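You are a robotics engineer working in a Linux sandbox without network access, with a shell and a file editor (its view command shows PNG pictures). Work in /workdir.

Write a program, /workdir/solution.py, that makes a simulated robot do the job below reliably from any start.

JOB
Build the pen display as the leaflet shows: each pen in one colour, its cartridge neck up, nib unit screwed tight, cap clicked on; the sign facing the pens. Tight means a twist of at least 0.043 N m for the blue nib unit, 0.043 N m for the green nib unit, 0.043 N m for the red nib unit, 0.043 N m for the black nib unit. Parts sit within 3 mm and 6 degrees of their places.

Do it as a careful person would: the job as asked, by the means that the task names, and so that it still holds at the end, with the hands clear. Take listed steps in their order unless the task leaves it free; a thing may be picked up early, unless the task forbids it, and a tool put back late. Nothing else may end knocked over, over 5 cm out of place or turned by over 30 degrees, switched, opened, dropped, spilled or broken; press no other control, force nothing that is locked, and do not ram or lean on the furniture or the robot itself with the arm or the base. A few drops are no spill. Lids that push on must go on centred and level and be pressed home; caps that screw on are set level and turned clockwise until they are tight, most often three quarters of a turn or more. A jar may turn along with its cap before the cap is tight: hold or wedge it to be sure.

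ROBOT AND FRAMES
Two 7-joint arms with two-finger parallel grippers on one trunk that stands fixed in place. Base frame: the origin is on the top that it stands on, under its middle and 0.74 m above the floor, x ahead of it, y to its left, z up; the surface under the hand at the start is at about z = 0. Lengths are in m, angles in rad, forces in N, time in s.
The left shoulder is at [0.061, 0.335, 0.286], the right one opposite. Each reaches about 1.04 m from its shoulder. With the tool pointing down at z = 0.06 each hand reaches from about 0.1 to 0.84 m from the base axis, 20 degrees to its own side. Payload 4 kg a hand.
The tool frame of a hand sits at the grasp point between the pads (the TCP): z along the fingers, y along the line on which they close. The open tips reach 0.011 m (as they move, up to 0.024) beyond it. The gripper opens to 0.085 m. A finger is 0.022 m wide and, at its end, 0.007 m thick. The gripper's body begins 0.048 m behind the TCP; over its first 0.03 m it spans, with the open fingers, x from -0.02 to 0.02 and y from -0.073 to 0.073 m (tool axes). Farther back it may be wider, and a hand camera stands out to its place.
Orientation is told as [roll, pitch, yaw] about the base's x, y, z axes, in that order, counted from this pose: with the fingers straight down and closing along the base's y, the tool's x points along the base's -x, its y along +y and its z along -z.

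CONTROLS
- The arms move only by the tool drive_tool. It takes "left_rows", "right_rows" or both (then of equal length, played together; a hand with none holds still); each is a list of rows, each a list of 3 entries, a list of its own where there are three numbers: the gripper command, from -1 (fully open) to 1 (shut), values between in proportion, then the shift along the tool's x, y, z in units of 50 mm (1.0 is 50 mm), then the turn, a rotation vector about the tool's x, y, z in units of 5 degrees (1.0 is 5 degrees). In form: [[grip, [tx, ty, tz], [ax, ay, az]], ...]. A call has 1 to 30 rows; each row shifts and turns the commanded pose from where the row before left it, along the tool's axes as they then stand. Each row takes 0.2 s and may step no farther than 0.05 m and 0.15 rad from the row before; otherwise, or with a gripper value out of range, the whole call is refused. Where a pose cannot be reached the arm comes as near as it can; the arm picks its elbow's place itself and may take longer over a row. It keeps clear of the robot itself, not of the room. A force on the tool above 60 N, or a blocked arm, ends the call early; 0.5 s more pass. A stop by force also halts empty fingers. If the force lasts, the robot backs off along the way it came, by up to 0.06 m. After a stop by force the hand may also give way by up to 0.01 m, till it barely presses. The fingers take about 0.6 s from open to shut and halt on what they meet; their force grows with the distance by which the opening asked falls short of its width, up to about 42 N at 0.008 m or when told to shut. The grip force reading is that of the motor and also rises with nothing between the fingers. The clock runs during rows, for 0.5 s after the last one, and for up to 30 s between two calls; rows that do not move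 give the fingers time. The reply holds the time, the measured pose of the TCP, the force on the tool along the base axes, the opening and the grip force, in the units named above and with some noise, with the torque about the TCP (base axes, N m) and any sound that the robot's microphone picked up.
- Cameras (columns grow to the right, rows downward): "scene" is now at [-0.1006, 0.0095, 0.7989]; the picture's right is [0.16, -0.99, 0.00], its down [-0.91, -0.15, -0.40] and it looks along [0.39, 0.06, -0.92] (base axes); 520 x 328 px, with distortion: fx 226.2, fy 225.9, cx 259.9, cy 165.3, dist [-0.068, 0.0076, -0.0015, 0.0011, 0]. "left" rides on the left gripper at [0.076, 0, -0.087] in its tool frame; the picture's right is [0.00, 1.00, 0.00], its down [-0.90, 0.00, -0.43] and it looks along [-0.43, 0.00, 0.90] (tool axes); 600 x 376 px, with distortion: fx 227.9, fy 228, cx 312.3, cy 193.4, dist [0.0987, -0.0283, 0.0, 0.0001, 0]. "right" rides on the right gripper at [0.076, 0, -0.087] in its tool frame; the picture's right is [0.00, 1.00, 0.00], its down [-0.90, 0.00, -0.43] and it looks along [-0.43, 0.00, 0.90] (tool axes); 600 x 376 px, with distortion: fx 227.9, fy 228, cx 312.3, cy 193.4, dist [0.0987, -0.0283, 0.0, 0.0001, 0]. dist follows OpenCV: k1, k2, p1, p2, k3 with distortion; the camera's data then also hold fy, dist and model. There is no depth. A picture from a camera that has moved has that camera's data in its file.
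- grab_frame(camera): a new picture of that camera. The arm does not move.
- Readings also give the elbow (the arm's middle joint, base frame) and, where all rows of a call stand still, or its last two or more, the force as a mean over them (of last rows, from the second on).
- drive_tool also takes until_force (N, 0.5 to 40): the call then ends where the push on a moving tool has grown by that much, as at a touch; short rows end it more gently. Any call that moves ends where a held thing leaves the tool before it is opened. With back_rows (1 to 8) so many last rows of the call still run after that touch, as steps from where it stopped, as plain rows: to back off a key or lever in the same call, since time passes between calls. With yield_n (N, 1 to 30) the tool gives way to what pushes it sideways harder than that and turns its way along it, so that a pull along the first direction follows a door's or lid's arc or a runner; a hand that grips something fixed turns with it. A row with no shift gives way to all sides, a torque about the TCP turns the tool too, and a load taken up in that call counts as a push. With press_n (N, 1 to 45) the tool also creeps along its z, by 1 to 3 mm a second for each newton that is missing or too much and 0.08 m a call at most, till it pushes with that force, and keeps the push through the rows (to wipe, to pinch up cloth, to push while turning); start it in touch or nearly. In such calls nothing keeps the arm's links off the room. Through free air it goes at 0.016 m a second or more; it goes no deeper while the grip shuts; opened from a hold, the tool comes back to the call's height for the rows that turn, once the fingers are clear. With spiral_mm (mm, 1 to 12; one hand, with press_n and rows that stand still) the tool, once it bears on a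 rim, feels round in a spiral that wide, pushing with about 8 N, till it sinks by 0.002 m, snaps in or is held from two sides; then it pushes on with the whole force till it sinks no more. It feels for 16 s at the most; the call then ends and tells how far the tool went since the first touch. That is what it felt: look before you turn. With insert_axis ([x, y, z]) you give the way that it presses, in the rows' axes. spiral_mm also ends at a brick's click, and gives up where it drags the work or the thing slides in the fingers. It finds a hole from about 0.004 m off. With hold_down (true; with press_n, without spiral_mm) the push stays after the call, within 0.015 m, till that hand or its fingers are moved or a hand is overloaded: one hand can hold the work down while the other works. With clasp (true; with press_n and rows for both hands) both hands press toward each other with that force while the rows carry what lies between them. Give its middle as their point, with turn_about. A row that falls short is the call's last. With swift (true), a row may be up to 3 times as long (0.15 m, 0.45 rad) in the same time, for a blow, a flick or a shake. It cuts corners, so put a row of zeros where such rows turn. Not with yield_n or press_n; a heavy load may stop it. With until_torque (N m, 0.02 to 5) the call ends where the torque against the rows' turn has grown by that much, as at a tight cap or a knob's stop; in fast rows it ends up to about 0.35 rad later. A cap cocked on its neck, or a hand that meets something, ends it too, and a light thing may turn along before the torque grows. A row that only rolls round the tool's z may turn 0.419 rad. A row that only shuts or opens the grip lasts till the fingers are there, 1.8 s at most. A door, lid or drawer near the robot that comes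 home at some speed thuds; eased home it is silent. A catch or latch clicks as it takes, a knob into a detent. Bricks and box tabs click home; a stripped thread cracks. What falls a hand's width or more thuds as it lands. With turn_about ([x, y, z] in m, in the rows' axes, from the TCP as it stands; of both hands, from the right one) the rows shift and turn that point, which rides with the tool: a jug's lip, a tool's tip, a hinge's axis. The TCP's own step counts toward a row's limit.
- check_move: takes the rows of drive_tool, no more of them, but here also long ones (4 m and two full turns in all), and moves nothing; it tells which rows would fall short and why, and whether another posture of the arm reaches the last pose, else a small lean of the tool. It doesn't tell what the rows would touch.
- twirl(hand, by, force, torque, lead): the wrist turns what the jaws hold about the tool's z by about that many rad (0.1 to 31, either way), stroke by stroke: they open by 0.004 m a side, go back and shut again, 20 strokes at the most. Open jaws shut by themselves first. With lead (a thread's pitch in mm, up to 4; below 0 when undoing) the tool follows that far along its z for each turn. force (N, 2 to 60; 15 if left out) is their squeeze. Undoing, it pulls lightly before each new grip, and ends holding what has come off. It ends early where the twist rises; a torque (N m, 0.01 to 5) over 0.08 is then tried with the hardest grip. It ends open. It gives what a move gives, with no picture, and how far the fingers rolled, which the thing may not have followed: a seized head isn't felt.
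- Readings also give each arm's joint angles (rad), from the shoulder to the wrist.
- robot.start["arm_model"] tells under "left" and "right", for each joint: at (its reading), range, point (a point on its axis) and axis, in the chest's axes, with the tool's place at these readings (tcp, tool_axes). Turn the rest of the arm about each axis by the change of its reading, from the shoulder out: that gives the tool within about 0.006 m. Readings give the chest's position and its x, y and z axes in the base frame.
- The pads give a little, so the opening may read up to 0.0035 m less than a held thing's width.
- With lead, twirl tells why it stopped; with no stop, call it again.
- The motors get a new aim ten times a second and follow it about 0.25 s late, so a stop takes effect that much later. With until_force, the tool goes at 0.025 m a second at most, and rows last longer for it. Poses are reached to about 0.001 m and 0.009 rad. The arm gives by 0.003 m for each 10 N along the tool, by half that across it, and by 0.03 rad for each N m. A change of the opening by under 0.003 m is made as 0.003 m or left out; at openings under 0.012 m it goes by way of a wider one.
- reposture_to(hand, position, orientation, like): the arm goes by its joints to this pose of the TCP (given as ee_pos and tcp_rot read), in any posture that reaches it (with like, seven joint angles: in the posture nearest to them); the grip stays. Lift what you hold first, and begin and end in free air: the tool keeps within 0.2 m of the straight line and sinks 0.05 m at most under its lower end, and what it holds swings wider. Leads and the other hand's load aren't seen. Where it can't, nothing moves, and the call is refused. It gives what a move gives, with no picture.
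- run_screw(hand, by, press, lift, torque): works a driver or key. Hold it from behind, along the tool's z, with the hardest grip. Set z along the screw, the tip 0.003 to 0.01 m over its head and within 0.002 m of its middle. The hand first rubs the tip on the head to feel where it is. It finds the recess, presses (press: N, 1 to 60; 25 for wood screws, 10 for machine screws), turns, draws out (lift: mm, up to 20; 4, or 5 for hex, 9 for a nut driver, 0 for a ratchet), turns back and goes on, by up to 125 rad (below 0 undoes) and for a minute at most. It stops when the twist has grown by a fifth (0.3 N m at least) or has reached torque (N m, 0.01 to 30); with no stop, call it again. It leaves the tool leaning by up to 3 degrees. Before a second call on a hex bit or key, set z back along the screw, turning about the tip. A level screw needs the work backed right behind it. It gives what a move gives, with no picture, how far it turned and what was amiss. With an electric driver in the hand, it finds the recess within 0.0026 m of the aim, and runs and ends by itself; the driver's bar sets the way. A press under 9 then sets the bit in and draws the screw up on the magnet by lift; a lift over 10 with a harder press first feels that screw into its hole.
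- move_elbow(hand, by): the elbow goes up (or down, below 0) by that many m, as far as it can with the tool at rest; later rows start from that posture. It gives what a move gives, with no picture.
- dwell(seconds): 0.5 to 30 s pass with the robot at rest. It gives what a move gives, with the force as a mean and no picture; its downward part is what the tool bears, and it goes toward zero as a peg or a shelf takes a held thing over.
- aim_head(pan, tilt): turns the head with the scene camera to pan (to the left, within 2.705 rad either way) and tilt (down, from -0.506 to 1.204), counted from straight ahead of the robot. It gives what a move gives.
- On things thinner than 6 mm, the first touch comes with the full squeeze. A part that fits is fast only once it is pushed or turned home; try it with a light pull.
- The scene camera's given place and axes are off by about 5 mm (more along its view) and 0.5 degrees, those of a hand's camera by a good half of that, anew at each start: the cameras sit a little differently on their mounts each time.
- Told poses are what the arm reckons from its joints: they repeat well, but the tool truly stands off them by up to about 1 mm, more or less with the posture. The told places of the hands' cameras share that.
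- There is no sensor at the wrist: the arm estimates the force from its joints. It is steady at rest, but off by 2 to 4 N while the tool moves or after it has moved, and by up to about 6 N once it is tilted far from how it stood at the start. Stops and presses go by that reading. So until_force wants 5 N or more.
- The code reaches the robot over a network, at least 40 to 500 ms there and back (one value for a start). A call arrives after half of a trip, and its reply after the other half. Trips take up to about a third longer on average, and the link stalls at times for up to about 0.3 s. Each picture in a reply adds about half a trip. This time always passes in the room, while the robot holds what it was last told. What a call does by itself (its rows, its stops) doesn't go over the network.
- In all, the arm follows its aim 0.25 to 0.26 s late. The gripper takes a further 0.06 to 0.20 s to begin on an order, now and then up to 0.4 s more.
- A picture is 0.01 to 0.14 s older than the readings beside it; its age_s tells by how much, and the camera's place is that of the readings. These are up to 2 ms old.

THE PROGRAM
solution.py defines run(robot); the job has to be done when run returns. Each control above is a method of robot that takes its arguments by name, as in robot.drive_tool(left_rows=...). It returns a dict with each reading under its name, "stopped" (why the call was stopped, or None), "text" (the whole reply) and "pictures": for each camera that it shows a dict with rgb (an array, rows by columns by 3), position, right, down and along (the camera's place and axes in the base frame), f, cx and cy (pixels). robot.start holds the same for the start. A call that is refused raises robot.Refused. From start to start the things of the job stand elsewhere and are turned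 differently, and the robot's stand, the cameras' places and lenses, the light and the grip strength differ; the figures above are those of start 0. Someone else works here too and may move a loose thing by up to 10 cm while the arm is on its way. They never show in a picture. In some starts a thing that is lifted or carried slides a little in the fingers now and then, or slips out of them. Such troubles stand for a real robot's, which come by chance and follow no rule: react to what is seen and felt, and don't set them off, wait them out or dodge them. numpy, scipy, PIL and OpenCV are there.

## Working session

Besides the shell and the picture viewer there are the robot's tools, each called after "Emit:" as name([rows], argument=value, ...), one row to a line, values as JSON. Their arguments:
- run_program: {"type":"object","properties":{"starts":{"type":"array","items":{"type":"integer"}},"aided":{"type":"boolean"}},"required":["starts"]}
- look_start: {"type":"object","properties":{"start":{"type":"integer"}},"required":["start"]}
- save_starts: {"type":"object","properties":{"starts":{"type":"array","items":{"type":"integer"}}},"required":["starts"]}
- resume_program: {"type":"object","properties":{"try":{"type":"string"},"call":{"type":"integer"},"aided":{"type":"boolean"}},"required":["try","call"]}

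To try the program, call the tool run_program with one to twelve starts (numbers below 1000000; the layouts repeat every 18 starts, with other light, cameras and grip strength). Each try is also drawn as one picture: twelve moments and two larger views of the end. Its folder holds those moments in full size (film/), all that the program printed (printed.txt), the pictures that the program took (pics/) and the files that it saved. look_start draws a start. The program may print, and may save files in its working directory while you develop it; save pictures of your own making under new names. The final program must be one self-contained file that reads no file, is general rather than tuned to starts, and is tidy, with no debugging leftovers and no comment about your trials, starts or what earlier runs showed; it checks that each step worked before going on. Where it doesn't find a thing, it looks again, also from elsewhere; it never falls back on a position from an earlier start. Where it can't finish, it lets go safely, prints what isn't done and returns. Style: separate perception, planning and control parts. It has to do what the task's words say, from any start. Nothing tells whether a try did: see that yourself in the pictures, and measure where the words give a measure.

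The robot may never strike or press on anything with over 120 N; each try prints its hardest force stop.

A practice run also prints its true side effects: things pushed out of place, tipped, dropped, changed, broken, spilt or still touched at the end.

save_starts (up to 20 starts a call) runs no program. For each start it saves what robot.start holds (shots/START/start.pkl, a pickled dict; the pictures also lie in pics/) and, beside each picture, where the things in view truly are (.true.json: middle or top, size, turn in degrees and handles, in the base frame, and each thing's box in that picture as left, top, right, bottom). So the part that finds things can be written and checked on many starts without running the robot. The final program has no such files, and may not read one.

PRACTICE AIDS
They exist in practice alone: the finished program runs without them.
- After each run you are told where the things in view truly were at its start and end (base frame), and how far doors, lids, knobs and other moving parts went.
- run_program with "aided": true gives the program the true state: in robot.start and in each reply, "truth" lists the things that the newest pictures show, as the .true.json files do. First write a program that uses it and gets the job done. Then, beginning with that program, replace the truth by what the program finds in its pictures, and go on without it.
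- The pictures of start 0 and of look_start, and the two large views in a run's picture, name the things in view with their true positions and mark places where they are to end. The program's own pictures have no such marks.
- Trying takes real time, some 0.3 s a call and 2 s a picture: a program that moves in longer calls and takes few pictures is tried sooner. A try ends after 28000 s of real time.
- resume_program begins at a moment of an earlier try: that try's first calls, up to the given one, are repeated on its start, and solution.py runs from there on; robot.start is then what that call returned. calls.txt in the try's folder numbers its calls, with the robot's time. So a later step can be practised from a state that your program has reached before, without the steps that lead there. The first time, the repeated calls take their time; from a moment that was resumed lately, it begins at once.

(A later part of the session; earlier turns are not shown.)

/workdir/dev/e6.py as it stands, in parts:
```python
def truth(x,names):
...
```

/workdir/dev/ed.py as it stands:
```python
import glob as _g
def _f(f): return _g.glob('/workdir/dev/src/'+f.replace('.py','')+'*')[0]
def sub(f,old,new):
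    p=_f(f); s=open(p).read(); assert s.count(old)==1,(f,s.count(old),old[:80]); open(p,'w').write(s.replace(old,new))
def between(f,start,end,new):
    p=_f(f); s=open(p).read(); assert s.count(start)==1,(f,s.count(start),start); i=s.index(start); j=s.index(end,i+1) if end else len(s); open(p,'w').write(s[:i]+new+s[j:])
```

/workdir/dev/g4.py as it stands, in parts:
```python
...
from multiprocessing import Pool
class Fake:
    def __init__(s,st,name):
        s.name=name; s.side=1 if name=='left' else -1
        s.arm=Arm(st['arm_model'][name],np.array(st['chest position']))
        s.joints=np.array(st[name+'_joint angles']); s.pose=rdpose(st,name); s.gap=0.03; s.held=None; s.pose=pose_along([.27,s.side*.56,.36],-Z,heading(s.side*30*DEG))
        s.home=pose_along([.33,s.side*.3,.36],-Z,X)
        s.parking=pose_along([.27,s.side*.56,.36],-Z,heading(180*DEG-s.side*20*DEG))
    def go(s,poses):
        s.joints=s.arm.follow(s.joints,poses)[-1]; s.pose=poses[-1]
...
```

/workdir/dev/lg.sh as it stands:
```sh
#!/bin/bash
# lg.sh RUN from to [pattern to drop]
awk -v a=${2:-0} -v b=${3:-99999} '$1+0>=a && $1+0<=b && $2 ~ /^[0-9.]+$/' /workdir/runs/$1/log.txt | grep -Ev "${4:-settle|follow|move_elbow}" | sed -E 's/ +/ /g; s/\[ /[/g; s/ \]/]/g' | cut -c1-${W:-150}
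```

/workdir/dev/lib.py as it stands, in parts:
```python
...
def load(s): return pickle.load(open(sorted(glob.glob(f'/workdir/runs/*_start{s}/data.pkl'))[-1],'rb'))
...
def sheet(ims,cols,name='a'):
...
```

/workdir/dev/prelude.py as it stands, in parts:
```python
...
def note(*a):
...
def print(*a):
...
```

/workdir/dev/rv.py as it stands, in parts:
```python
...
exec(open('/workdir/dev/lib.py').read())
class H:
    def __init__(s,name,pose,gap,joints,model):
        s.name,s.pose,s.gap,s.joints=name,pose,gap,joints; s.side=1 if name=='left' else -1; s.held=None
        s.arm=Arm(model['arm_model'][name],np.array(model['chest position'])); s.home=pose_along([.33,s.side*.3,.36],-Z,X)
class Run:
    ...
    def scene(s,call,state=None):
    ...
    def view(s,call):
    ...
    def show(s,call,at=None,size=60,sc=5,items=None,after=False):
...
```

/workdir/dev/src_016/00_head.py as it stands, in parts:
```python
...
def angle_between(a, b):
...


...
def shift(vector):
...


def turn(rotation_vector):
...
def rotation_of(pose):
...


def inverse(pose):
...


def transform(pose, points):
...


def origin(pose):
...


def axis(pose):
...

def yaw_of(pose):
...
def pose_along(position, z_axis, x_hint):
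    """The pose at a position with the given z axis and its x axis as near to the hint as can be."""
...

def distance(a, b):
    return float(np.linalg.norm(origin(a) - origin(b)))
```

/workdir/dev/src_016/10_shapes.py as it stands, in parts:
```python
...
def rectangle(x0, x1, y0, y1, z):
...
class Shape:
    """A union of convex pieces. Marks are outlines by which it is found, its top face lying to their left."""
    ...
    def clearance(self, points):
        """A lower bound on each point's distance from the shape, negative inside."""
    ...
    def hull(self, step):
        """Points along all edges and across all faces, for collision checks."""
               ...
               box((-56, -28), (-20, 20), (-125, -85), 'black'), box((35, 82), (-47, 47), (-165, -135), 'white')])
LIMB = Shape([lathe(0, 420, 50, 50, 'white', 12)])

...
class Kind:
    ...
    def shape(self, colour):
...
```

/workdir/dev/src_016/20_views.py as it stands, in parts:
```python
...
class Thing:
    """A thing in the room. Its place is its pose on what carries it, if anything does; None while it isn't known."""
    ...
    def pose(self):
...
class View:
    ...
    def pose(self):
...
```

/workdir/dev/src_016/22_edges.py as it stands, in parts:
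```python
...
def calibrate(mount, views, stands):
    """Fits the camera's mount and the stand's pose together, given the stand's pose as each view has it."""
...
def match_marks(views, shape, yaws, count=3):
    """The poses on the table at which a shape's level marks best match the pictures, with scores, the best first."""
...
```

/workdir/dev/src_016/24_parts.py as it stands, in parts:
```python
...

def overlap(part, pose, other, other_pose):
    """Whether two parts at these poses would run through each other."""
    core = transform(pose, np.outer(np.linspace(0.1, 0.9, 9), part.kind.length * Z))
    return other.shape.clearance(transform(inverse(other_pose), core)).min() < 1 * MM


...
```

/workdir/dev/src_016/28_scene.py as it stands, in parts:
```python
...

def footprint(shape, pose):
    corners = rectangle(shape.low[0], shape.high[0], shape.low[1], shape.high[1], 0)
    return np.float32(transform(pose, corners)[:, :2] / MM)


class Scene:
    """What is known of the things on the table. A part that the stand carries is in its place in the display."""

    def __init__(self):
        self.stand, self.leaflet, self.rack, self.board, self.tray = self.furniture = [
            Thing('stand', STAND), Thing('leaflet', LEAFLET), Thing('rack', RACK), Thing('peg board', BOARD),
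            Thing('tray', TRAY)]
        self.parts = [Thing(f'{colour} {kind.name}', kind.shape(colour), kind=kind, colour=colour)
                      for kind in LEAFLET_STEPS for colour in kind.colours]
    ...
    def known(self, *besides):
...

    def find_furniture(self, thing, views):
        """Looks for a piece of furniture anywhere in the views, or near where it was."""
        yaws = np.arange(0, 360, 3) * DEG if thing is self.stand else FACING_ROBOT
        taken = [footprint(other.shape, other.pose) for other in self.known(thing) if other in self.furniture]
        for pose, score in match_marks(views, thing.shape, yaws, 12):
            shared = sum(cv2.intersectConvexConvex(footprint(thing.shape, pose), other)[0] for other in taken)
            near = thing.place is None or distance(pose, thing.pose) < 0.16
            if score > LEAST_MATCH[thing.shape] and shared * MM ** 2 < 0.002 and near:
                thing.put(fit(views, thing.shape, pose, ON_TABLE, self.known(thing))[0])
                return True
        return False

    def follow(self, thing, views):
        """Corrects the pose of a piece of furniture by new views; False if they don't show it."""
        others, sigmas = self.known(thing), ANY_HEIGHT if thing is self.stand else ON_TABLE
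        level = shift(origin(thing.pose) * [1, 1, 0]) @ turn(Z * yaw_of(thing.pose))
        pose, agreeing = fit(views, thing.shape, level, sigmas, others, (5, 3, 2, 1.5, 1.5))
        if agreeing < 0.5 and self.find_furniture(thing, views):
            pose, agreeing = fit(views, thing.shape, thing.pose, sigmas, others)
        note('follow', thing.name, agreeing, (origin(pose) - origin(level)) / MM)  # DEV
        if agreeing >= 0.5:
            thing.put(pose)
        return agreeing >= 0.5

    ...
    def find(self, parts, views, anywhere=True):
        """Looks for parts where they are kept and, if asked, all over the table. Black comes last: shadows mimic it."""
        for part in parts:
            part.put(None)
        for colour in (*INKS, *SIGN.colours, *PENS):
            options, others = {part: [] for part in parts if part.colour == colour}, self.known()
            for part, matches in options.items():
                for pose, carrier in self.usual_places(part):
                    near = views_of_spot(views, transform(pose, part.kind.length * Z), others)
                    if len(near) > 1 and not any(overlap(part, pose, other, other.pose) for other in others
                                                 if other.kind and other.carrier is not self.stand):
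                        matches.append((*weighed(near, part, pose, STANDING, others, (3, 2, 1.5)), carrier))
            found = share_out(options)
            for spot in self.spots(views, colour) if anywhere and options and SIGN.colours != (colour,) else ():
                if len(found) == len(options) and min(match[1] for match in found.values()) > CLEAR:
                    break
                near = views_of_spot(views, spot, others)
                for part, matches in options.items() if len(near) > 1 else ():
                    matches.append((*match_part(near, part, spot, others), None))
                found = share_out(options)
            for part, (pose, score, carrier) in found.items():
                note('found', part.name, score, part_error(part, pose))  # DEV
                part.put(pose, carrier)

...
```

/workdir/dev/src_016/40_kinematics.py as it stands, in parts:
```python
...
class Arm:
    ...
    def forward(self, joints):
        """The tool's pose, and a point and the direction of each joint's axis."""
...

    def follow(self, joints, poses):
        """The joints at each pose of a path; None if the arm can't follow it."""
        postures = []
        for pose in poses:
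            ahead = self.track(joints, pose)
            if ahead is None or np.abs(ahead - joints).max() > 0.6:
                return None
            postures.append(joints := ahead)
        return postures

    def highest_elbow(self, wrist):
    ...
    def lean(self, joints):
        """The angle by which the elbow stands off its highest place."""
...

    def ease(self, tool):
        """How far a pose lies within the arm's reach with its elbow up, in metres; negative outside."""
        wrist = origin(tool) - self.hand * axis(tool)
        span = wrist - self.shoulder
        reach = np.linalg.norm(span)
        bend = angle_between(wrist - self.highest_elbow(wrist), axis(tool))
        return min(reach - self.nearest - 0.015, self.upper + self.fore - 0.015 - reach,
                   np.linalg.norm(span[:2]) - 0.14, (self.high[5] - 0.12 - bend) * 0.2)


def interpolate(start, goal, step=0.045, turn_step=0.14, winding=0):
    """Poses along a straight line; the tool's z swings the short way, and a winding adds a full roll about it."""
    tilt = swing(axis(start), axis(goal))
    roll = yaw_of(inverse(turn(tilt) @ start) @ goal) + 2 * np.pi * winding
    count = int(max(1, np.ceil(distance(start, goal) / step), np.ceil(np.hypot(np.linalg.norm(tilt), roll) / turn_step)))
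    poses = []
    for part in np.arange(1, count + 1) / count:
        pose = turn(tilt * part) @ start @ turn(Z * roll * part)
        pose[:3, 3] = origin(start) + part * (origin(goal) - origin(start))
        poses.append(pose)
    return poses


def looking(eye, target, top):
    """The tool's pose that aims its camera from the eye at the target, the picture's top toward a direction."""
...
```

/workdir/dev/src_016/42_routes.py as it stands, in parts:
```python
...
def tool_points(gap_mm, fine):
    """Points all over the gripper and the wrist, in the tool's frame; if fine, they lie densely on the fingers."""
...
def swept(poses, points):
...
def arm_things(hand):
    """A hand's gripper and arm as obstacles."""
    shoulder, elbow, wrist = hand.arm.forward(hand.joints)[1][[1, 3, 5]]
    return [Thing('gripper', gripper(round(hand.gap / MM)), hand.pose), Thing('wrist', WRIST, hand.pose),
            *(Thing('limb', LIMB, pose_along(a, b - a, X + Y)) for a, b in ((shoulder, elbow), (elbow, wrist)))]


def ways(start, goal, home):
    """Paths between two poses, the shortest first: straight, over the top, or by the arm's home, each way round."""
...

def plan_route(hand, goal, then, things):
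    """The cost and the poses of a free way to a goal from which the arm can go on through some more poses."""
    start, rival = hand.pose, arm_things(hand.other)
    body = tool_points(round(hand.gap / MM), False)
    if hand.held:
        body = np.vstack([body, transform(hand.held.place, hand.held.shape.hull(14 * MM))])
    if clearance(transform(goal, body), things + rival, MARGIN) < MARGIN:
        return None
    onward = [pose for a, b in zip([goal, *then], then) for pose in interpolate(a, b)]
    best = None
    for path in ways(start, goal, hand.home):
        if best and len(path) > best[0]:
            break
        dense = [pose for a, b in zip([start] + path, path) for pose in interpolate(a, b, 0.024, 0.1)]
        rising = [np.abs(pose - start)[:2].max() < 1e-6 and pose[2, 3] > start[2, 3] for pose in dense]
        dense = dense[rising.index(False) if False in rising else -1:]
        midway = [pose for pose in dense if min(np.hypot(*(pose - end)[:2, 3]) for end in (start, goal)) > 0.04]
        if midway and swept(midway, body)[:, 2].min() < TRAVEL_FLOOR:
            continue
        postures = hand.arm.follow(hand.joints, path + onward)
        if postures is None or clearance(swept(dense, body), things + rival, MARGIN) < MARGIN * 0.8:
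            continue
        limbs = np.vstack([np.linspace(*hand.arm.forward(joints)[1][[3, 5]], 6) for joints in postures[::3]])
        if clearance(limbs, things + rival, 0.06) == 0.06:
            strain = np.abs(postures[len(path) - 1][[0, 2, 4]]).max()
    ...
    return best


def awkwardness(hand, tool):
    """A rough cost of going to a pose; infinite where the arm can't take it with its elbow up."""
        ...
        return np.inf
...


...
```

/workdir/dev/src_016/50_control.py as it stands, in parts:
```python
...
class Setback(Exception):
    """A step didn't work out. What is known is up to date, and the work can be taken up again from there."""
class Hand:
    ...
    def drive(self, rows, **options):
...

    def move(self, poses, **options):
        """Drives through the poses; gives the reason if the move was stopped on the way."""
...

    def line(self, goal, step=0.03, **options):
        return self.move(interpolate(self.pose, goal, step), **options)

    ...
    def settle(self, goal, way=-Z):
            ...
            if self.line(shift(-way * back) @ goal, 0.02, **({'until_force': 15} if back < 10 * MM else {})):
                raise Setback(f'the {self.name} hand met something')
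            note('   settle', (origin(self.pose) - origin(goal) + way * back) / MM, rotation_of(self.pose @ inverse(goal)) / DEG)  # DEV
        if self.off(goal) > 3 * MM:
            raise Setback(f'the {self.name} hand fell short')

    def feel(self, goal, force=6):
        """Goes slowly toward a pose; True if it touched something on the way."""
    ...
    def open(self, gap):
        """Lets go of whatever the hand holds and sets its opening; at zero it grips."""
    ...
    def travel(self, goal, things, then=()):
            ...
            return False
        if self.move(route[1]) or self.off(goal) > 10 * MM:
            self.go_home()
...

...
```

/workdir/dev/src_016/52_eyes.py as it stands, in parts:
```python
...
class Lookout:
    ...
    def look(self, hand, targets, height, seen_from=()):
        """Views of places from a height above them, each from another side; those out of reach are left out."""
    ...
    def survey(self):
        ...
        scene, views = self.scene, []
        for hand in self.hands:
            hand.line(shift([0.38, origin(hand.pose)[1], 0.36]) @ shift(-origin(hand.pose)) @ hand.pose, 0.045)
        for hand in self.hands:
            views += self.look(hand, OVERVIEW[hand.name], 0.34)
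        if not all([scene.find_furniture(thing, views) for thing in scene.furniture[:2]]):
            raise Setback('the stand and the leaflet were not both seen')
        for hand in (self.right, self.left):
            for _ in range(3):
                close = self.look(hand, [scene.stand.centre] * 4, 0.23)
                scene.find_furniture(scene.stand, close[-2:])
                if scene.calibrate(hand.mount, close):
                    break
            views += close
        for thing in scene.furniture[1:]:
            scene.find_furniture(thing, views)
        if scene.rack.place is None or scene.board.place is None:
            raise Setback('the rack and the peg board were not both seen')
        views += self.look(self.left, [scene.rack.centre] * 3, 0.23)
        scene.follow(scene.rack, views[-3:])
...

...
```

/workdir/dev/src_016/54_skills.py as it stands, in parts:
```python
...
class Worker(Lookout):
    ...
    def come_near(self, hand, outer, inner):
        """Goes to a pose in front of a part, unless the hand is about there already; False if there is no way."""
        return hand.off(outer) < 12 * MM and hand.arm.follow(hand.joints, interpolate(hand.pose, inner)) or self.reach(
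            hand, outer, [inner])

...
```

View /workdir/pics/a.png

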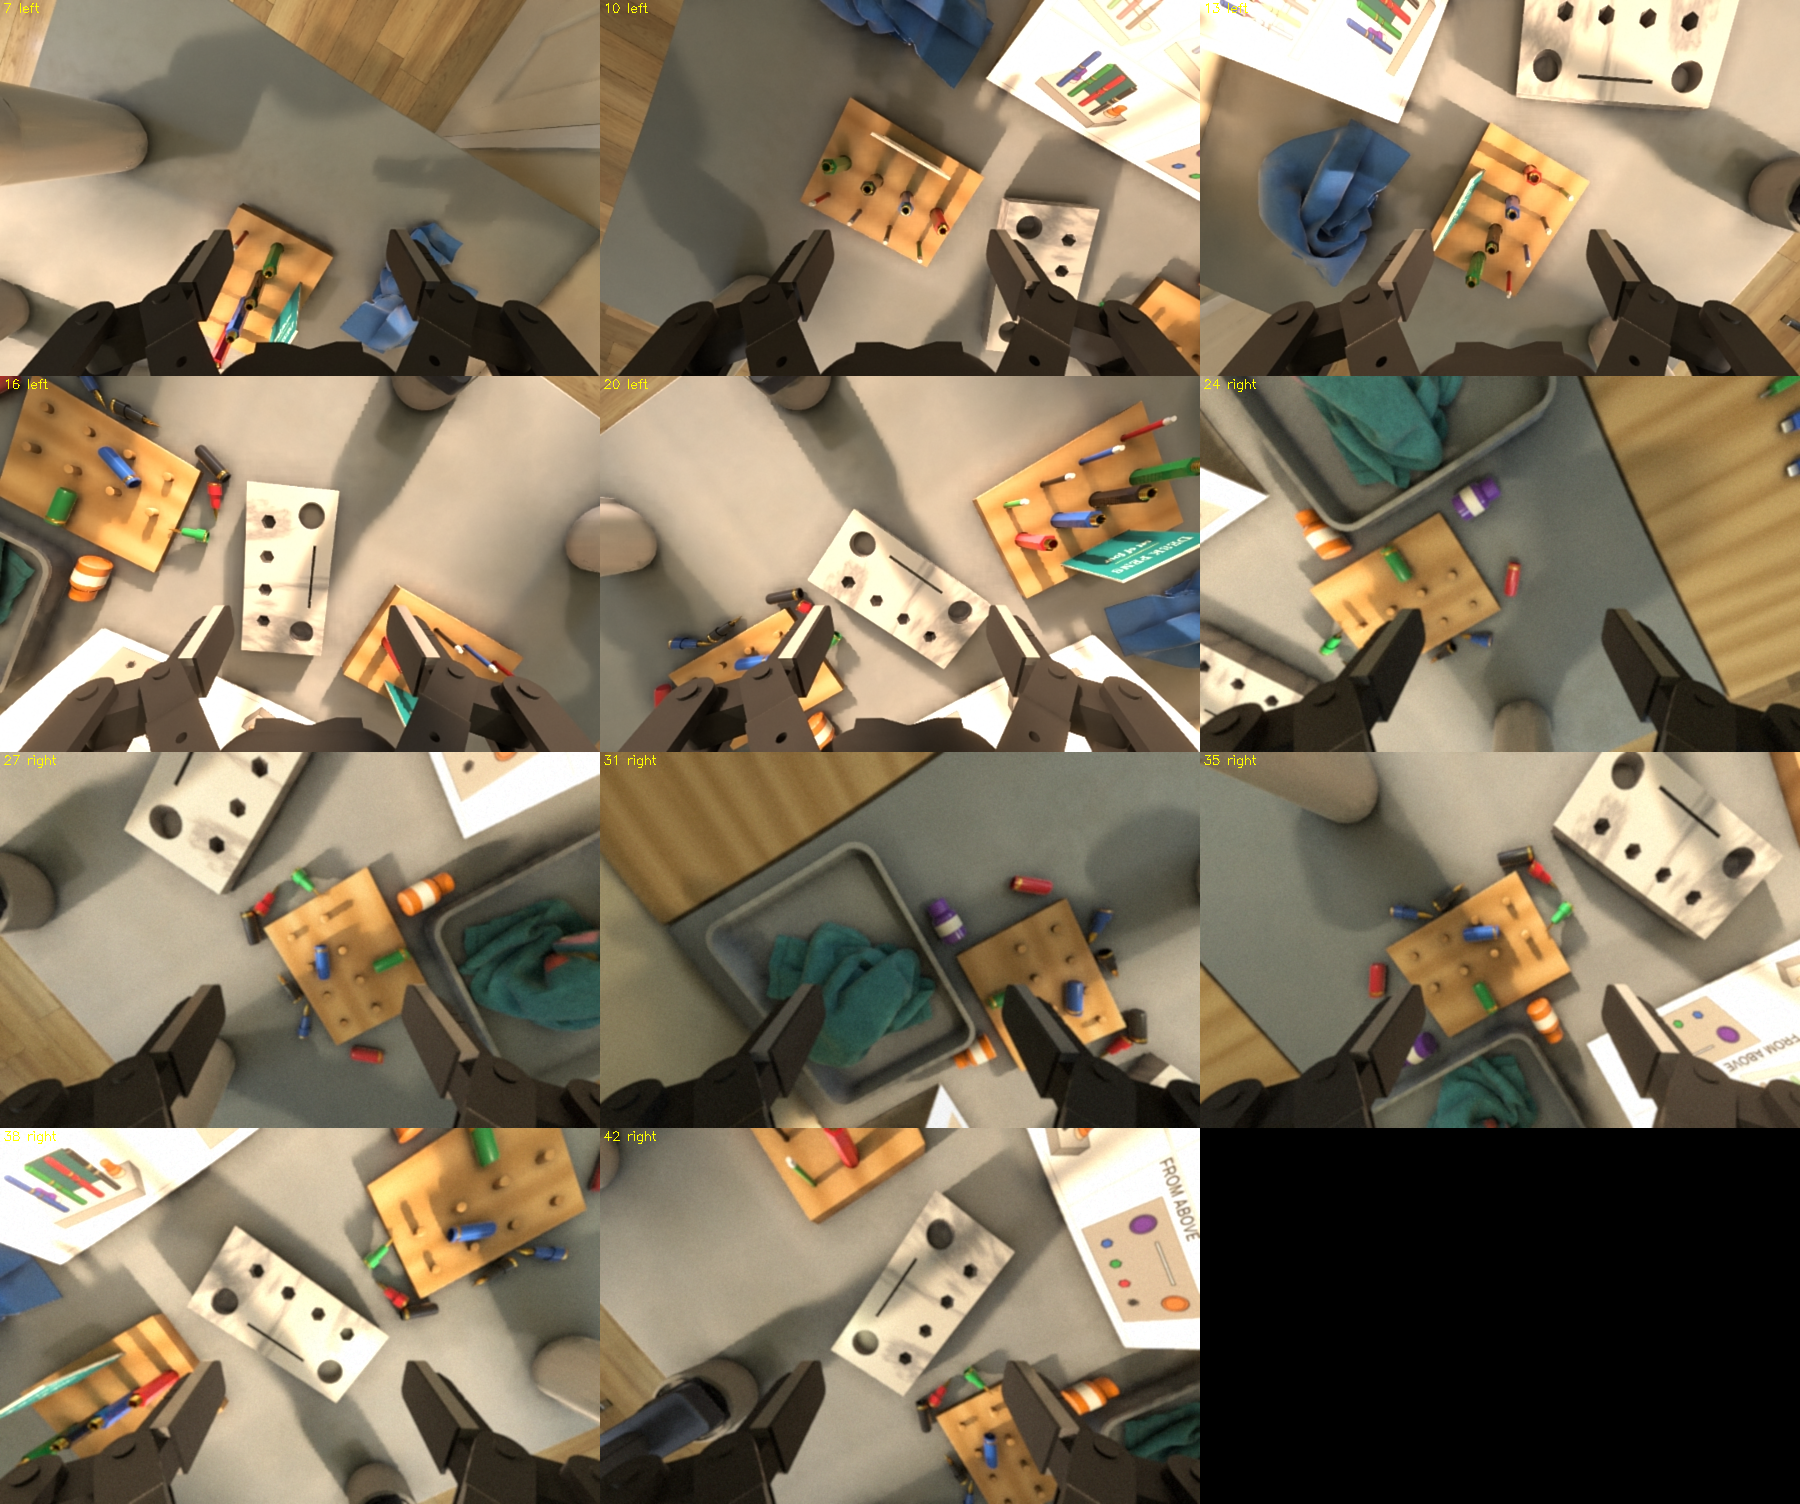

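```bash
cd /workdir; export OMP_NUM_THREADS=1 OPENBLAS_NUM_THREADS=1; cat > /tmp/e1.py <<'E'
exec(open('/workdir/dev/ed.py').read())
# ---- kinematics / routes
sub('00_head','''def distance(a, b):
    return float(np.linalg.norm(origin(a) - origin(b)))
''','''def distance(a, b):
    return float(np.linalg.norm(origin(a) - origin(b)))


def distance_from_segment(points, a, b):
    shares = np.clip((points - a) @ (b - a) / ((b - a) @ (b - a)), 0, 1)
    return float(np.linalg.norm(points - a - np.outer(shares, b - a), axis=1).min())
''')
sub('10_shapes','''LIMB = Shape(''','''CAMERA_CORNERS = np.vstack([piece.corners for piece in WRIST.pieces[1::2]])
LIMB = Shape(''')
between('40_kin','    def ease(self, tool):','\n\ndef interpolate','''    def camera_room(self, tool, elbow):
        """How far the hand's camera stays beyond a safe distance from the arm's own base and upper arm."""
        corners = transform(tool, CAMERA_CORNERS)
        return min(distance_from_segment(corners, self.shoulder, end) for end in (elbow, self.shoulder - Z)) - 0.08

    def ease(self, tool):
        """How far a pose lies within the arm's reach with its elbow up, in metres; negative outside."""
        wrist = origin(tool) - self.hand * axis(tool)
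        reach, elbow = np.linalg.norm(wrist - self.shoulder), self.highest_elbow(wrist)
        over_base = min(np.hypot(*(wrist - self.shoulder * [1, side, 1])[:2]) for side in (1, -1))
        return min(reach - self.nearest - 0.015, self.upper + self.fore - 0.015 - reach, over_base - 0.14,
                   (self.high[5] - 0.12 - angle_between(wrist - elbow, axis(tool))) * 0.2, self.camera_room(tool, elbow))
''')
sub('42_routes','''            *(Thing('limb', LIMB, pose_along(a, b - a, X + Y)) for a, b in ((shoulder, elbow), (elbow, wrist)))]''',
'''            *(Thing('limb', LIMB, pose_along(a, b - a, X + Y))
              for a, b in ((shoulder, shoulder - Z), (shoulder, elbow), (elbow, wrist)))]''')
between('42_routes','def plan_route(','def awkwardness','''def arm_is_clear(arm, postures, things):
    """Whether the forearm keeps off the things, and the camera off its own arm, in all these postures."""
    reached = [arm.forward(joints)[:2] for joints in postures[::-2]]
    forearm = np.vstack([np.linspace(points[3], points[5], 6) for _, points in reached])
    return clearance(forearm, things, 0.07) == 0.07 and min(arm.camera_room(tool, points[3])
                                                            for tool, points in reached) > -10 * MM


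def plan_route(hand, goal, then, things):
    """The poses of a free way to a goal from which the arm can go on through some more poses; None without one."""
    start, things = hand.pose, things + arm_things(hand.other)
    body = tool_points(round(hand.gap / MM), False)
    if hand.held:
        body = np.vstack([body, transform(hand.held.place, hand.held.shape.hull(14 * MM))])
    if clearance(transform(goal, body), things, MARGIN) < MARGIN:
        return None
    onward = [pose for a, b in zip([goal, *then], then) for pose in interpolate(a, b)]
    best, least = None, np.inf
    for path in ways(start, goal, hand.home):
        if len(path) > least:
            break
        dense = [pose for a, b in zip([start] + path, path) for pose in interpolate(a, b, 0.024, 0.1)]
        rising = [np.abs(pose - start)[:2].max() < 1e-6 and pose[2, 3] > start[2, 3] for pose in dense]
        dense = dense[rising.index(False) if False in rising else -1:]
        midway = [pose for pose in dense if min(np.hypot(*(pose - end)[:2, 3]) for end in (start, goal)) > 0.04]
        if midway and swept(midway, body)[:, 2].min() < TRAVEL_FLOOR:
            continue
        postures = hand.arm.follow(hand.joints, path + onward)
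        if postures is None or clearance(swept(dense, body), things, MARGIN) < MARGIN * 0.8:
            continue
        strain = np.abs(postures[len(path) - 1][[0, 2, 4]]).max()
        cost = len(path) + 20 * max(hand.arm.lean(postures[-1]) - 0.3, 0) + 25 * max(strain - 1.3, 0)
        if cost < least and arm_is_clear(hand.arm, postures, things) and hand.can_follow(path + onward):
            best, least = path, cost
    return best


''')
between('50_control','    def move(self, poses','    def line(','''    def rows(self, poses):
        steps = [inverse(a) @ b for a, b in zip(poses, poses[1:])]
        return [[self.command, (origin(step) / 0.05).tolist(), (rotation_of(step) / (5 * DEG)).tolist()] for step in steps]

    def can_follow(self, poses):
        """Asks the robot whether the arm would reach all of these poses in turn."""
        poses = [self.pose] + poses[::-int(np.ceil(len(poses) / 30))][::-1]
        try:
            text = self.robot.check_move(**{self.name + '_rows': self.rows(poses)})['text']
        except self.robot.Refused:
            return False
        if 'fall short' in text: note('  ! check', text[:170])  # DEV
        return 'fall short' not in text

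    def move(self, poses, **options):
        """Drives through the poses; gives the reason if the move was stopped on the way."""
        rows = self.rows([self.pose] + poses)
        for first in range(0, len(rows), 30):
            if stopped := self.drive(rows[first:first + 30], **options)['stopped']:
                return stopped
        return None

''')
sub('50_control','self.move(route[1])','self.move(route)')
sub('50_control','''        if self.off(goal) > 3 * MM:
            raise Setback(f'the {self.name} hand fell short')
''','''        if self.off(goal) > 3 * MM:
            self.line(shift(-way * 40 * MM) @ self.pose)
            raise Setback(f'the {self.name} hand fell short')
''')
sub('50_control','''                raise Setback(f'the {self.name} hand met something')
''','''                self.line(shift(-way * 40 * MM) @ self.pose)
                raise Setback(f'the {self.name} hand met something')
''')
sub('54_skills','''        return hand.off(outer) < 12 * MM and hand.arm.follow(hand.joints, interpolate(hand.pose, inner)) or self.reach(
            hand, outer, [inner])''','''        there = hand.off(outer) < 12 * MM and hand.can_follow(interpolate(hand.pose, inner))
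        return there or self.reach(hand, outer, [inner])''')
E
python /tmp/e1.py; sed -i 's/^class H:$/class H:\n    def can_follow(s,p): return True/' dev/rv.py; sed -i 's/^class Fake:$/class Fake:\n    def can_follow(s,p): return True/' dev/g4.py
cat > /tmp/t4.py <<'E'
exec(open('/workdir/dev/rv.py').read().split("if __name__")[0])
from multiprocessing import Pool
def job(s):
    r=Run(f'016_start{s}'); V=[r.view(c) for c in sorted(r.V)[:19]]
    P=pickle.load(open(f'/workdir/dev/scene{s}.pkl','rb')); out=f'{s}: '
    for nm,sh in (('rack',RACK),('peg board',BOARD),('tray',TRAY),('leaflet',LEAFLET)):
        M=match_marks(V,sh,FACING_ROBOT,5)
        def tag(p): return next((k[:4] for k in ('rack','peg board','tray','leaflet','stand') if P.get(k) is not None and distance(p,P[k])<0.03),'-')
        out+=f'\n   {nm}: '+' '.join(f'{tag(p)} {x:.2f}' for p,x in M)
    return out
with Pool(2) as p:
    for o in p.imap(job,range(1,13)): print(o)
E
python /tmp/t4.py
```

```text
1: 
   rack: rack 0.73 peg  0.44 - 0.29 - 0.29 - 0.29
   peg board: peg  0.62 rack 0.55 - 0.31 - 0.31 - 0.29
   tray: tray 0.43 - 0.20 - 0.17 - 0.15 - 0.14
   leaflet: leaf 0.75 - 0.33 - 0.31 - 0.31 - 0.30
2: 
   rack: rack 0.74 peg  0.49 - 0.30 - 0.29 - 0.26
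   peg board: peg  0.67 rack 0.59 - 0.28 - 0.26 - 0.20
   tray: tray 0.40 - 0.20 - 0.19 - 0.13 - 0.12
   leaflet: leaf 0.74 - 0.33 - 0.30 - 0.30 - 0.27
3: 
   rack: rack 0.73 peg  0.50 - 0.28 - 0.26 - 0.23
   peg board: peg  0.64 rack 0.58 - 0.27 - 0.22 - 0.21
   tray: tray 0.31 - 0.14 - 0.13 - 0.12 - 0.12
   leaflet: leaf 0.79 - 0.34 - 0.28 - 0.25 - 0.23
4: 
   rack: rack 0.69 peg  0.46 - 0.27 - 0.24 - 0.16
   peg board: peg  0.66 rack 0.54 - 0.21 - 0.20 - 0.18
   tray: - 0.28 - 0.15 - 0.15 - 0.13 peg  0.13
   leaflet: leaf 0.72 - 0.39 - 0.34 - 0.31 - 0.30
5: 
   rack: rack 0.72 peg  0.54 - 0.30 - 0.26 - 0.22
   peg board: peg  0.72 rack 0.58 - 0.28 - 0.25 - 0.19
   tray: tray 0.38 - 0.20 - 0.14 peg  0.13 - 0.12
   leaflet: leaf 0.70 - 0.38 - 0.23 - 0.22 - 0.21
6: 
   rack: rack 0.74 peg  0.52 - 0.23 - 0.22 - 0.18
   peg board: peg  0.71 rack 0.59 - 0.25 - 0.20 - 0.19
   tray: tray 0.39 - 0.20 - 0.19 - 0.15 - 0.12
   leaflet: leaf 0.78 - 0.26 - 0.24 - 0.22 - 0.21
7: 
   rack: rack 0.72 peg  0.46 - 0.27 - 0.21 - 0.19
   peg board: peg  0.60 rack 0.58 - 0.37 - 0.26 - 0.20
   tray: - 0.32 - 0.19 - 0.18 - 0.12 - 0.12
   leaflet: leaf 0.76 - 0.35 - 0.27 - 0.25 - 0.23
8: 
   rack: peg  0.60 rack 0.59 - 0.26 - 0.24 - 0.21
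   peg board: peg  0.65 rack 0.61 - 0.30 - 0.26 - 0.23
   tray: tray 0.23 - 0.18 - 0.15 - 0.14 - 0.14
   leaflet: - 0.31 - 0.31 leaf 0.30 - 0.26 - 0.25
9: 
   rack: rack 0.68 peg  0.47 - 0.23 - 0.22 - 0.21
   peg board: peg  0.61 rack 0.52 - 0.25 - 0.24 - 0.21
   tray: tray 0.40 - 0.23 - 0.19 - 0.16 - 0.14
   leaflet: leaf 0.74 - 0.27 - 0.27 - 0.25 - 0.22
10: 
   rack: rack 0.70 peg  0.56 - 0.25 - 0.20 - 0.17
   peg board: peg  0.76 rack 0.57 - 0.25 - 0.19 - 0.18
   tray: tray 0.40 - 0.19 - 0.19 - 0.15 - 0.14
   leaflet: leaf 0.75 - 0.37 - 0.26 - 0.26 - 0.24
11: 
   rack: rack 0.74 peg  0.50 - 0.28 - 0.23 - 0.21
   peg board: peg  0.72 rack 0.60 - 0.26 - 0.23 - 0.21
   tray: tray 0.40 - 0.18 - 0.14 - 0.12 - 0.12
   leaflet: leaf 0.78 - 0.43 tray 0.28 - 0.25 - 0.24
12: 
   rack: rack 0.69 peg  0.51 - 0.25 - 0.22 - 0.22
   peg board: peg  0.68 rack 0.53 - 0.30 - 0.23 - 0.19
   tray: tray 0.27 - 0.19 - 0.17 - 0.13 - 0.13
   leaflet: leaf 0.76 - 0.34 - 0.33 - 0.27 - 0.24
```

```bash
cd /workdir; export OMP_NUM_THREADS=1 OPENBLAS_NUM_THREADS=1; cat > /tmp/e2.py <<'E'
exec(open('/workdir/dev/ed.py').read())
between('24_parts','def overlap(',None,'''def overlap(thing, pose, other, other_pose):
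    """Whether two parts, or two pieces of furniture, would run through each other at these poses."""
    if thing.kind is None:
        outlines = (np.float32(transform(place, rectangle(*np.c_[shape.low, shape.high][:2].ravel(), 0))[:, :2] / MM)
                    for shape, place in ((thing.shape, pose), (other.shape, other_pose)))
        return cv2.intersectConvexConvex(*outlines)[0] * MM ** 2 > 0.002
    core = transform(pose, np.outer(np.linspace(0.1, 0.9, 9), thing.kind.length * Z))
    return other.shape.clearance(transform(inverse(other_pose), core)).min() < 1 * MM


def share_out(options, least):
    """The best choice among the matches of several things in which no two overlap and each has a least score."""
    lists = [[(None, least, None)] + sorted(matches, key=lambda match: -match[1])[:4] for matches in options.values()]
    for choice in sorted(itertools.product(*lists), key=lambda choice: -sum(match[1] for match in choice)):
        found = {thing: match for thing, match in zip(options, choice) if match[0] is not None}
        if not any(overlap(a, found[a][0], b, found[b][0]) for a, b in itertools.combinations(found, 2)):
            return found
    return {}
''')
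between('28_scene','def footprint(','class Scene','')
between('28_scene','    def find_furniture(','    def follow(','''    def find_furniture(self, things, views):
        """Looks for pieces of furniture anywhere in the views, or near where they were; True if all are found."""
        options, others = {}, [other for other in self.known(*things) if other in self.furniture]
        for thing in things:
            yaws = np.arange(0, 360, 3) * DEG if thing is self.stand else FACING_ROBOT
            options[thing] = [(pose, score - LEAST_MATCH[thing.shape], None)
                              for pose, score in match_marks(views, thing.shape, yaws, 12)
                              if (thing.place is None or distance(pose, thing.pose) < 0.16)
                              and not any(overlap(thing, pose, other, other.pose) for other in others)]
        found = share_out(options, 0)
        for thing, (pose, *_) in found.items():
            note('furniture', thing.name, _[0], origin(pose) / MM, yaw_of(pose) / DEG)  # DEV
            thing.put(fit(views, thing.shape, pose, ON_TABLE, self.known(thing))[0])
        return len(found) == len(things)

''')
sub('28_scene','self.find_furniture(thing, views)','self.find_furniture([thing], views)')
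sub('28_scene','''            found = share_out(options)
            for spot''','''            found = share_out(options, FAINT)
            for spot''')
sub('28_scene','''                found = share_out(options)
            for part, (pose''','''                found = share_out(options, FAINT)
            for part, (pose''')
sub('52_eyes','''SWEEP = ''','''AHEAD = {'left': (0.25, 0.05), 'right': (-0.15, -0.45)}
SWEEP = ''')
between('52_eyes','''        for hand in self.hands:
            views += self.look(hand, OVERVIEW''','''        views += self.look(self.left, [scene.rack.centre]''','''        for hand in self.hands:
            views += self.look(hand, OVERVIEW[hand.name], 0.34)
            views += [hand.view() for y in AHEAD[hand.name] if self.reach(hand, looking([0.4, y, 0.42], [0.48, y, 0], X))]
        if not scene.find_furniture([scene.stand, scene.leaflet], views):
            raise Setback('the stand and the leaflet were not both seen')
        for hand in (self.right, self.left):
            for _ in range(3):
                close = self.look(hand, [scene.stand.centre] * 4, 0.23)
                scene.find_furniture([scene.stand], close[-2:])
                if scene.calibrate(hand.mount, close):
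                    break
            views += close
        scene.find_furniture([scene.leaflet, scene.tray], views)
        if not scene.find_furniture([scene.rack, scene.board], views):
            raise Setback('the rack and the peg board were not both seen')
''')
sub('52_eyes',"scene.find_furniture([scene.leaflet, scene.tray], views)\n        if not scene.find_furniture([scene.rack, scene.board], views):\n            raise Setback('the rack and the peg board were not both seen')\n",
"if not scene.find_furniture([scene.rack, scene.board], views):\n            raise Setback('the rack and the peg board were not both seen')\n        scene.find_furniture([scene.leaflet, scene.tray], views)\n")
E
python /tmp/e2.py; grep -n "find_furniture\|share_out\|footprint" dev/src/* dev/g1.py; for s in 4 7; do dev/lg.sh 016_start$s 100 400 | grep -E "confirm|==|PRINT" | head -30; done
```

```text
dev/src/24_parts.py:201:def share_out(options, least):
dev/src/28_scene.py:38:    def find_furniture(self, things, views):
dev/src/28_scene.py:47:        found = share_out(options, 0)
dev/src/28_scene.py:58:        if agreeing < 0.5 and self.find_furniture([thing], views):
dev/src/28_scene.py:116:            found = share_out(options, FAINT)
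dev/src/28_scene.py:123:                found = share_out(options, FAINT)
dev/src/52_eyes.py:58:        if not scene.find_furniture([scene.stand, scene.leaflet], views):
dev/src/52_eyes.py:63:                scene.find_furniture([scene.stand], close[-2:])
dev/src/52_eyes.py:67:        if not scene.find_furniture([scene.rack, scene.board], views):
dev/src/52_eyes.py:69:        scene.find_furniture([scene.leaflet, scene.tray], views)
dev/g1.py:11:        ok=sc.find_furniture(th,sv)
 102 216.0 confirm green barrel 0.20 False at [345.77 146.57 48.69] tilt 0 err [-0.23 -0.43 -0.31] tt 0
 102 216.0 PRINT Setback: the green barrel was not where it had been seen.
 102 216.0 == black barrel 1
 105 218.4 confirm black barrel 0.32 True at [344.58 96.13 49.38] tilt 1 err [0.58 -0.87 0.38] tt 0
 112 228.2 == black barrel 2
 131 257.4 == blue barrel 1
 135 261.4 confirm blue barrel 0.49 True at [342.58 46.27 49.57] tilt 0 err [0.58 -0.73 0.57] tt 0
 142 271.1 == blue barrel 2
 160 299.0 == red barrel 1
 164 302.7 confirm red barrel 0.62 True at [340.62 -3.28 49.17] tilt 0 err [0.62 -0.28 0.17] tt 0
 171 312.3 == red barrel 2
 190 342.5 == green barrel 2
 205 368.3 == green barrel 3
 210 380.0 confirm green barrel 0.19 False at [345.52 146.61 49.05] tilt 0 err [0.52 -0.39 0.05] tt 0
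 210 380.0 PRINT Setback: the green barrel was not where it had been seen.
 210 380.0 == green barrel 4
 225 404.7 == green barrel 5
 230 416.6 confirm green barrel 0.20 False at [345.59 146.47 49.52] tilt 0 err [0.59 -0.53 0.52] tt 0
 230 416.6 PRINT Setback: the green barrel was not where it had been seen.
 230 416.6 == green barrel 6
 245 441.7 == green barrel 7
 250 453.4 confirm green barrel 0.18 False at [345.34 146.33 48.86] tilt 0 err [0.34 -0.67 -0.14] tt 0
 250 453.4 PRINT Setback: the green barrel was not where it had been seen.
 250 453.4 == green barrel 8
 265 476.9 == green barrel 9
 270 488.8 confirm green barrel 0.20 False at [345.38 146.27 49.28] tilt 0 err [0.38 -0.73 0.28] tt 0
 270 488.8 PRINT Setback: the green barrel was not where it had been seen.
 270 488.8 == green barrel 10
 285 513.4 == green barrel 11
 290 525.0 confirm green barrel 0.21 False at [345.35 146.18 49.35] tilt 0 err [0.35 -0.82 0.35] tt 0
 100 199.8 == red barrel 1
 105 235.6 confirm red barrel 0.43 True at [334.38 54.86 49.33] tilt 0 err [-0.62 -0.14 0.33] tt 0
 112 246.2 == red barrel 2
 130 276.5 == green barrel 1
 134 282.2 confirm green barrel 0.14 False at [334.44 204.25 49.06] tilt 0 err [-0.56 -0.75 0.06] tt 0
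 134 282.2 PRINT Setback: the green barrel was not where it had been seen.
 134 282.2 == blue barrel 1
 137 286.1 confirm blue barrel 0.31 True at [334.68 105.08 50.31] tilt 1 err [-0.32 0.08 1.31] tt 0
 144 298.0 == blue barrel 2
 162 328.1 == black barrel 1
 166 333.2 confirm black barrel 0.35 True at [334.98 154.88 49.6] tilt 1 err [-0.02 -0.12 0.6] tt 0
 173 344.4 == black barrel 2
 191 375.1 == green barrel 2
 206 402.2 == green barrel 3
 211 414.5 confirm green barrel 0.08 False at [333.78 204.61 49.64] tilt 0 err [-0.22 -0.39 0.64] tt 0
 211 414.5 PRINT Setback: the green barrel was not where it had been seen.
 211 414.5 == green barrel 4
 226 442.4 == green barrel 5
 231 455.0 confirm green barrel 0.09 False at [333.9 205.02 49.53] tilt 0 err [-0.1 0.02 0.53] tt 0
 231 455.0 PRINT Setback: the green barrel was not where it had been seen.
 231 455.0 == green barrel 6
 246 481.1 == green barrel 7
 251 493.4 confirm green barrel 0.07 False at [333.9 204.75 49.43] tilt 0 err [-0.1 -0.25 0.43] tt 0
 251 493.4 PRINT Setback: the green barrel was not where it had been seen.
 251 493.4 == green barrel 8
 266 519.5 == green barrel 9
 271 531.6 confirm green barrel 0.07 False at [334.14 204.7 50.08] tilt 0 err [0.14 -0.3 1.08] tt 0
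 271 531.6 PRINT Setback: the green barrel was not where it had been seen.
 271 531.6 == green barrel 10
 286 559.6 == green barrel 11
```

```bash
cd /workdir; export OMP_NUM_THREADS=1 OPENBLAS_NUM_THREADS=1; cat > /tmp/t5.py <<'E'
exec(open('/workdir/dev/rv.py').read().split("if __name__")[0])
ims=[]
for run,c,n in (('016_start4',102,'green barrel'),('016_start4',105,'black barrel'),('016_start7',134,'green barrel'),('016_start7',137,'blue barrel')):
    r=Run(run); ims.append(r.show(c,n,50,4,items=[])); 
for run,c,n in (('016_start4',102,'green barrel'),('016_start4',105,'black barrel'),('016_start7',134,'green barrel'),('016_start7',137,'blue barrel')):
    r=Run(run); S=r.scene(c); ims.append(r.show(c,n,50,4,items=[(S.by[n].shape,S.by[n].pose)])); 
sheet(ims,4)
E
python /tmp/t5.py
```

```text
(no output)
```

View /workdir/pics/a.png

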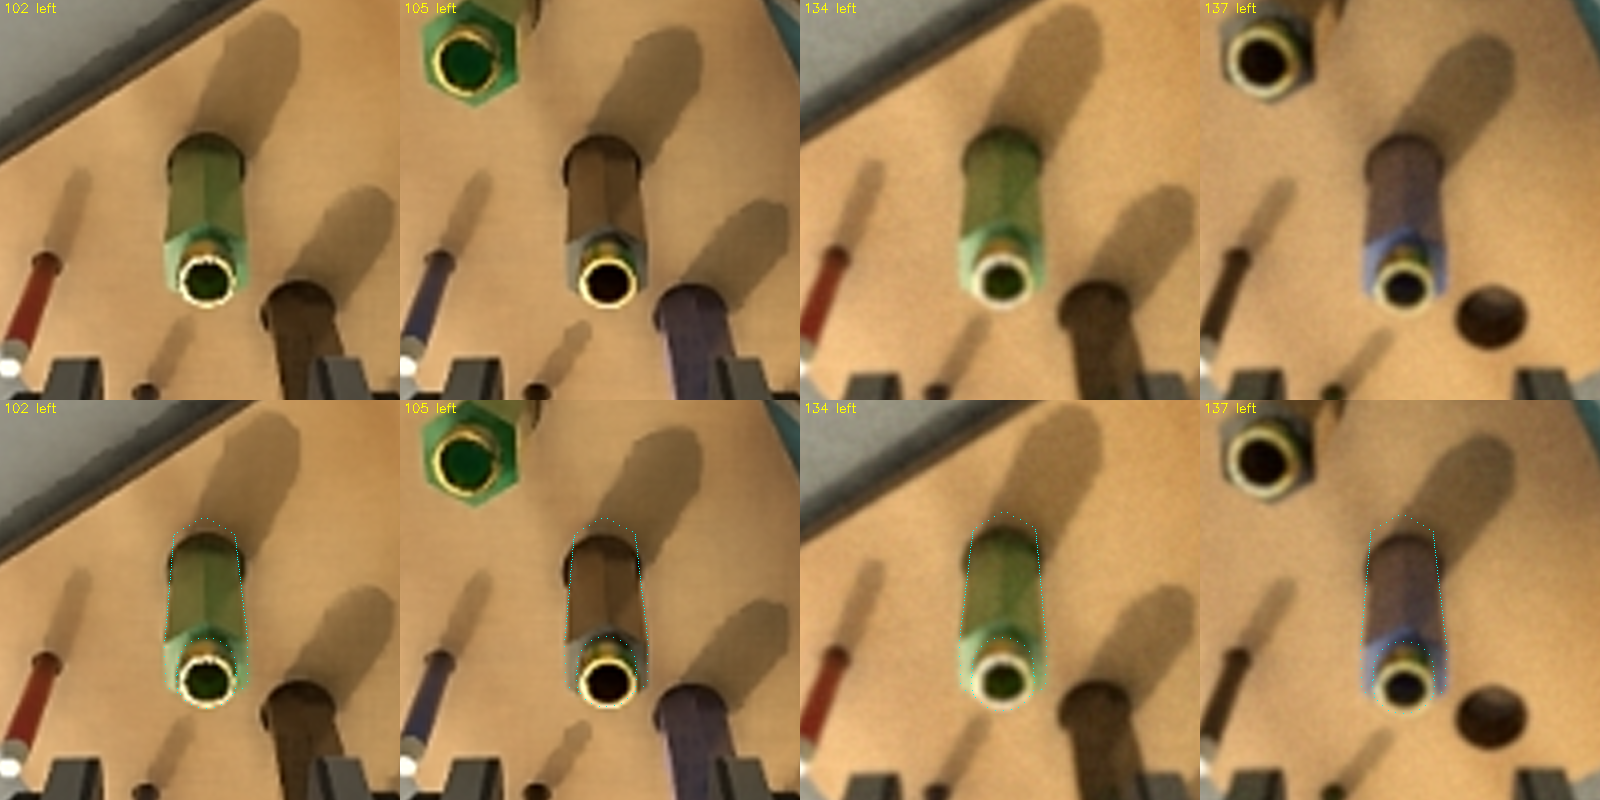

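```bash
cd /workdir; export OMP_NUM_THREADS=1 OPENBLAS_NUM_THREADS=1; cat > /tmp/t6.py <<'E'
exec(open('/workdir/dev/rv.py').read().split("if __name__")[0])
import re
for s in (2,3,5,6,9,10,11,12):
    r=Run(f'016_start{s}'); L=open(r.dir+'/log.txt').read().split('\n'); cur=None; out=[]
    for i,l in enumerate(L):
        w=l.split()
        if len(w)>3 and w[2]=='==': cur=w[3:5]
        if len(w)>3 and w[2]=='barrel':
            c=int(w[0]); S=r.scene(c); t=S.truth[cur[0]+' pen barrel']; b=S.by[cur[0]+' barrel']
            n=0; last=''
            for m in L[i+1:i+60]:
                if '==' in m or ' barrel ' in m[:22]: break
                if 'lowered' in m: n+=1; last=m
            out.append(f"{c} {cur[0]} {cur[1][:4]} ag {w[3]} tilt {t['tilt']} d{((t['centre']-b.centre)*1000)[:2].round(1)} n{n}")
    print(s,' | '.join(o for o in out if ' n0' not in o and (' n1' not in o or 'tilt 0' not in o)), len(out))
E
python /tmp/t6.py
```

```text
2 959 black cap ag 0.92 tilt 0 d[ 2.3 -0.9] n6 24
3  23
5  12
6 956 black cap ag 1.00 tilt 0 d[ 1.7 -0.1] n2 20
9 248 green cart ag 0.95 tilt 0 d[0.3 0.6] n2 | 280 black cart ag 0.95 tilt 0 d[1.2 0.2] n2 10
10 917 red cap ag 0.98 tilt 0 d[0.7 0.5] n2 | 1071 green cap ag 0.00 tilt 0 d[-0.4 -0.6] n2 20
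11  11
12  0
```

```bash
cd /workdir; export OMP_NUM_THREADS=1 OPENBLAS_NUM_THREADS=1; grep -n "green cartridge" runs/016_start5/log.txt | head -5; grep -h "did not go in" runs/016_start*/log.txt | sed 's/.*PRINT//' | sort | uniq -c; dev/lg.sh 016_start5 200 420 | grep -A22 "== green cartridge 2" | head -60
```

```text
13:  79  158.0 found green cartridge 0.55 at [282.64 105.64  42.36] tilt 1 err [-0.36  0.64 -0.64] tt 0
119: 229  434.9 == green cartridge 1
121: 234  447.9 confirm green cartridge 0.31 True at [282.   106.3   42.22] tilt 1 err [-1.    1.3  -0.78] tt 0
122: 234  447.9 take green cartridge left 0.01 4.00 0.00 20.80
128: 241  459.0 == green cartridge 2
     19  Setback: the blue barrel did not go in.
      1  Setback: the green cartridge did not go in.
      1  Setback: the purple ink bottle did not go in.
      7  Setback: the teal sign did not go in.
 241 459.0 == green cartridge 2
 246 468.2 inspect green cartridge 0.74 d[-0.55 -0.29 -0.27] r[0.03 1.74 -0.]
 249 472.6 inspect2 0.60 d[-0. -0.71 -0.01] r[-1.06 0. 0.03] d[-0.19 0. -6.01] r[-0. 0.06 -0.02]
 253 479.8 barrel 0.55 [-0.18 -0.09 -0.01]
 253 479.8 hover left [0.09 -0.32 -0.5]
 253 479.8 own view 0.33 [-0.41 -0.75] d[0.6 -0.33 0.15] r[0.46 -0.12 -0.]
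 258 484.9 lowered green cartridge [0. 0. 0.] [0.58 -0.54 60.57]
 261 488.1 lowered green cartridge [1.2 0. 0.] [1.38 -0.84 60.77]
 264 491.2 lowered green cartridge [-1.2 0. 0.] [-0.72 -0.34 60.47]
 267 494.3 lowered green cartridge [0. 1.2 0.] [-0.02 1.56 60.67]
 270 497.4 lowered green cartridge [-0. -1.2 0.] [0.38 -1.74 60.47]
 273 500.7 lowered green cartridge [1.34 1.34 0.] [1.38 1.36 60.47]
 276 504.0 lowered green cartridge [-1.34 -1.34 0.] [-1.52 -1.44 60.47]
 279 507.9 lowered green cartridge [-1.34 1.34 0.] [-0.92 1.16 52.47]
 282 511.1 lowered green cartridge [1.34 -1.34 0.] [1.48 -2.54 52.97]
 285 514.4 lowered green cartridge [2.8 0. 0.] [2.88 -0.14 52.57]
 288 517.6 lowered green cartridge [-2.8 0. 0.] [-2.72 -0.74 52.87]
 291 520.9 lowered green cartridge [0. 2.8 0.] [0.28 2.56 51.77]
 294 524.2 lowered green cartridge [-0. -2.8 0.] [0.68 -3.74 51.77]
 295 525.2 PRINT Setback: the green cartridge did not go in.
 295 525.2 == green cartridge 3
 300 536.5 inspect green cartridge 0.69 d[10.36 2.43 -1.42] r[-0.56 9.53 1.09]
 303 540.9 inspect2 0.61 d[-0. -1.56 -0.] r[0.01 0. -0.] d[-0.77 -0. -6.03] r[-0.01 0.05 -0.05]
```

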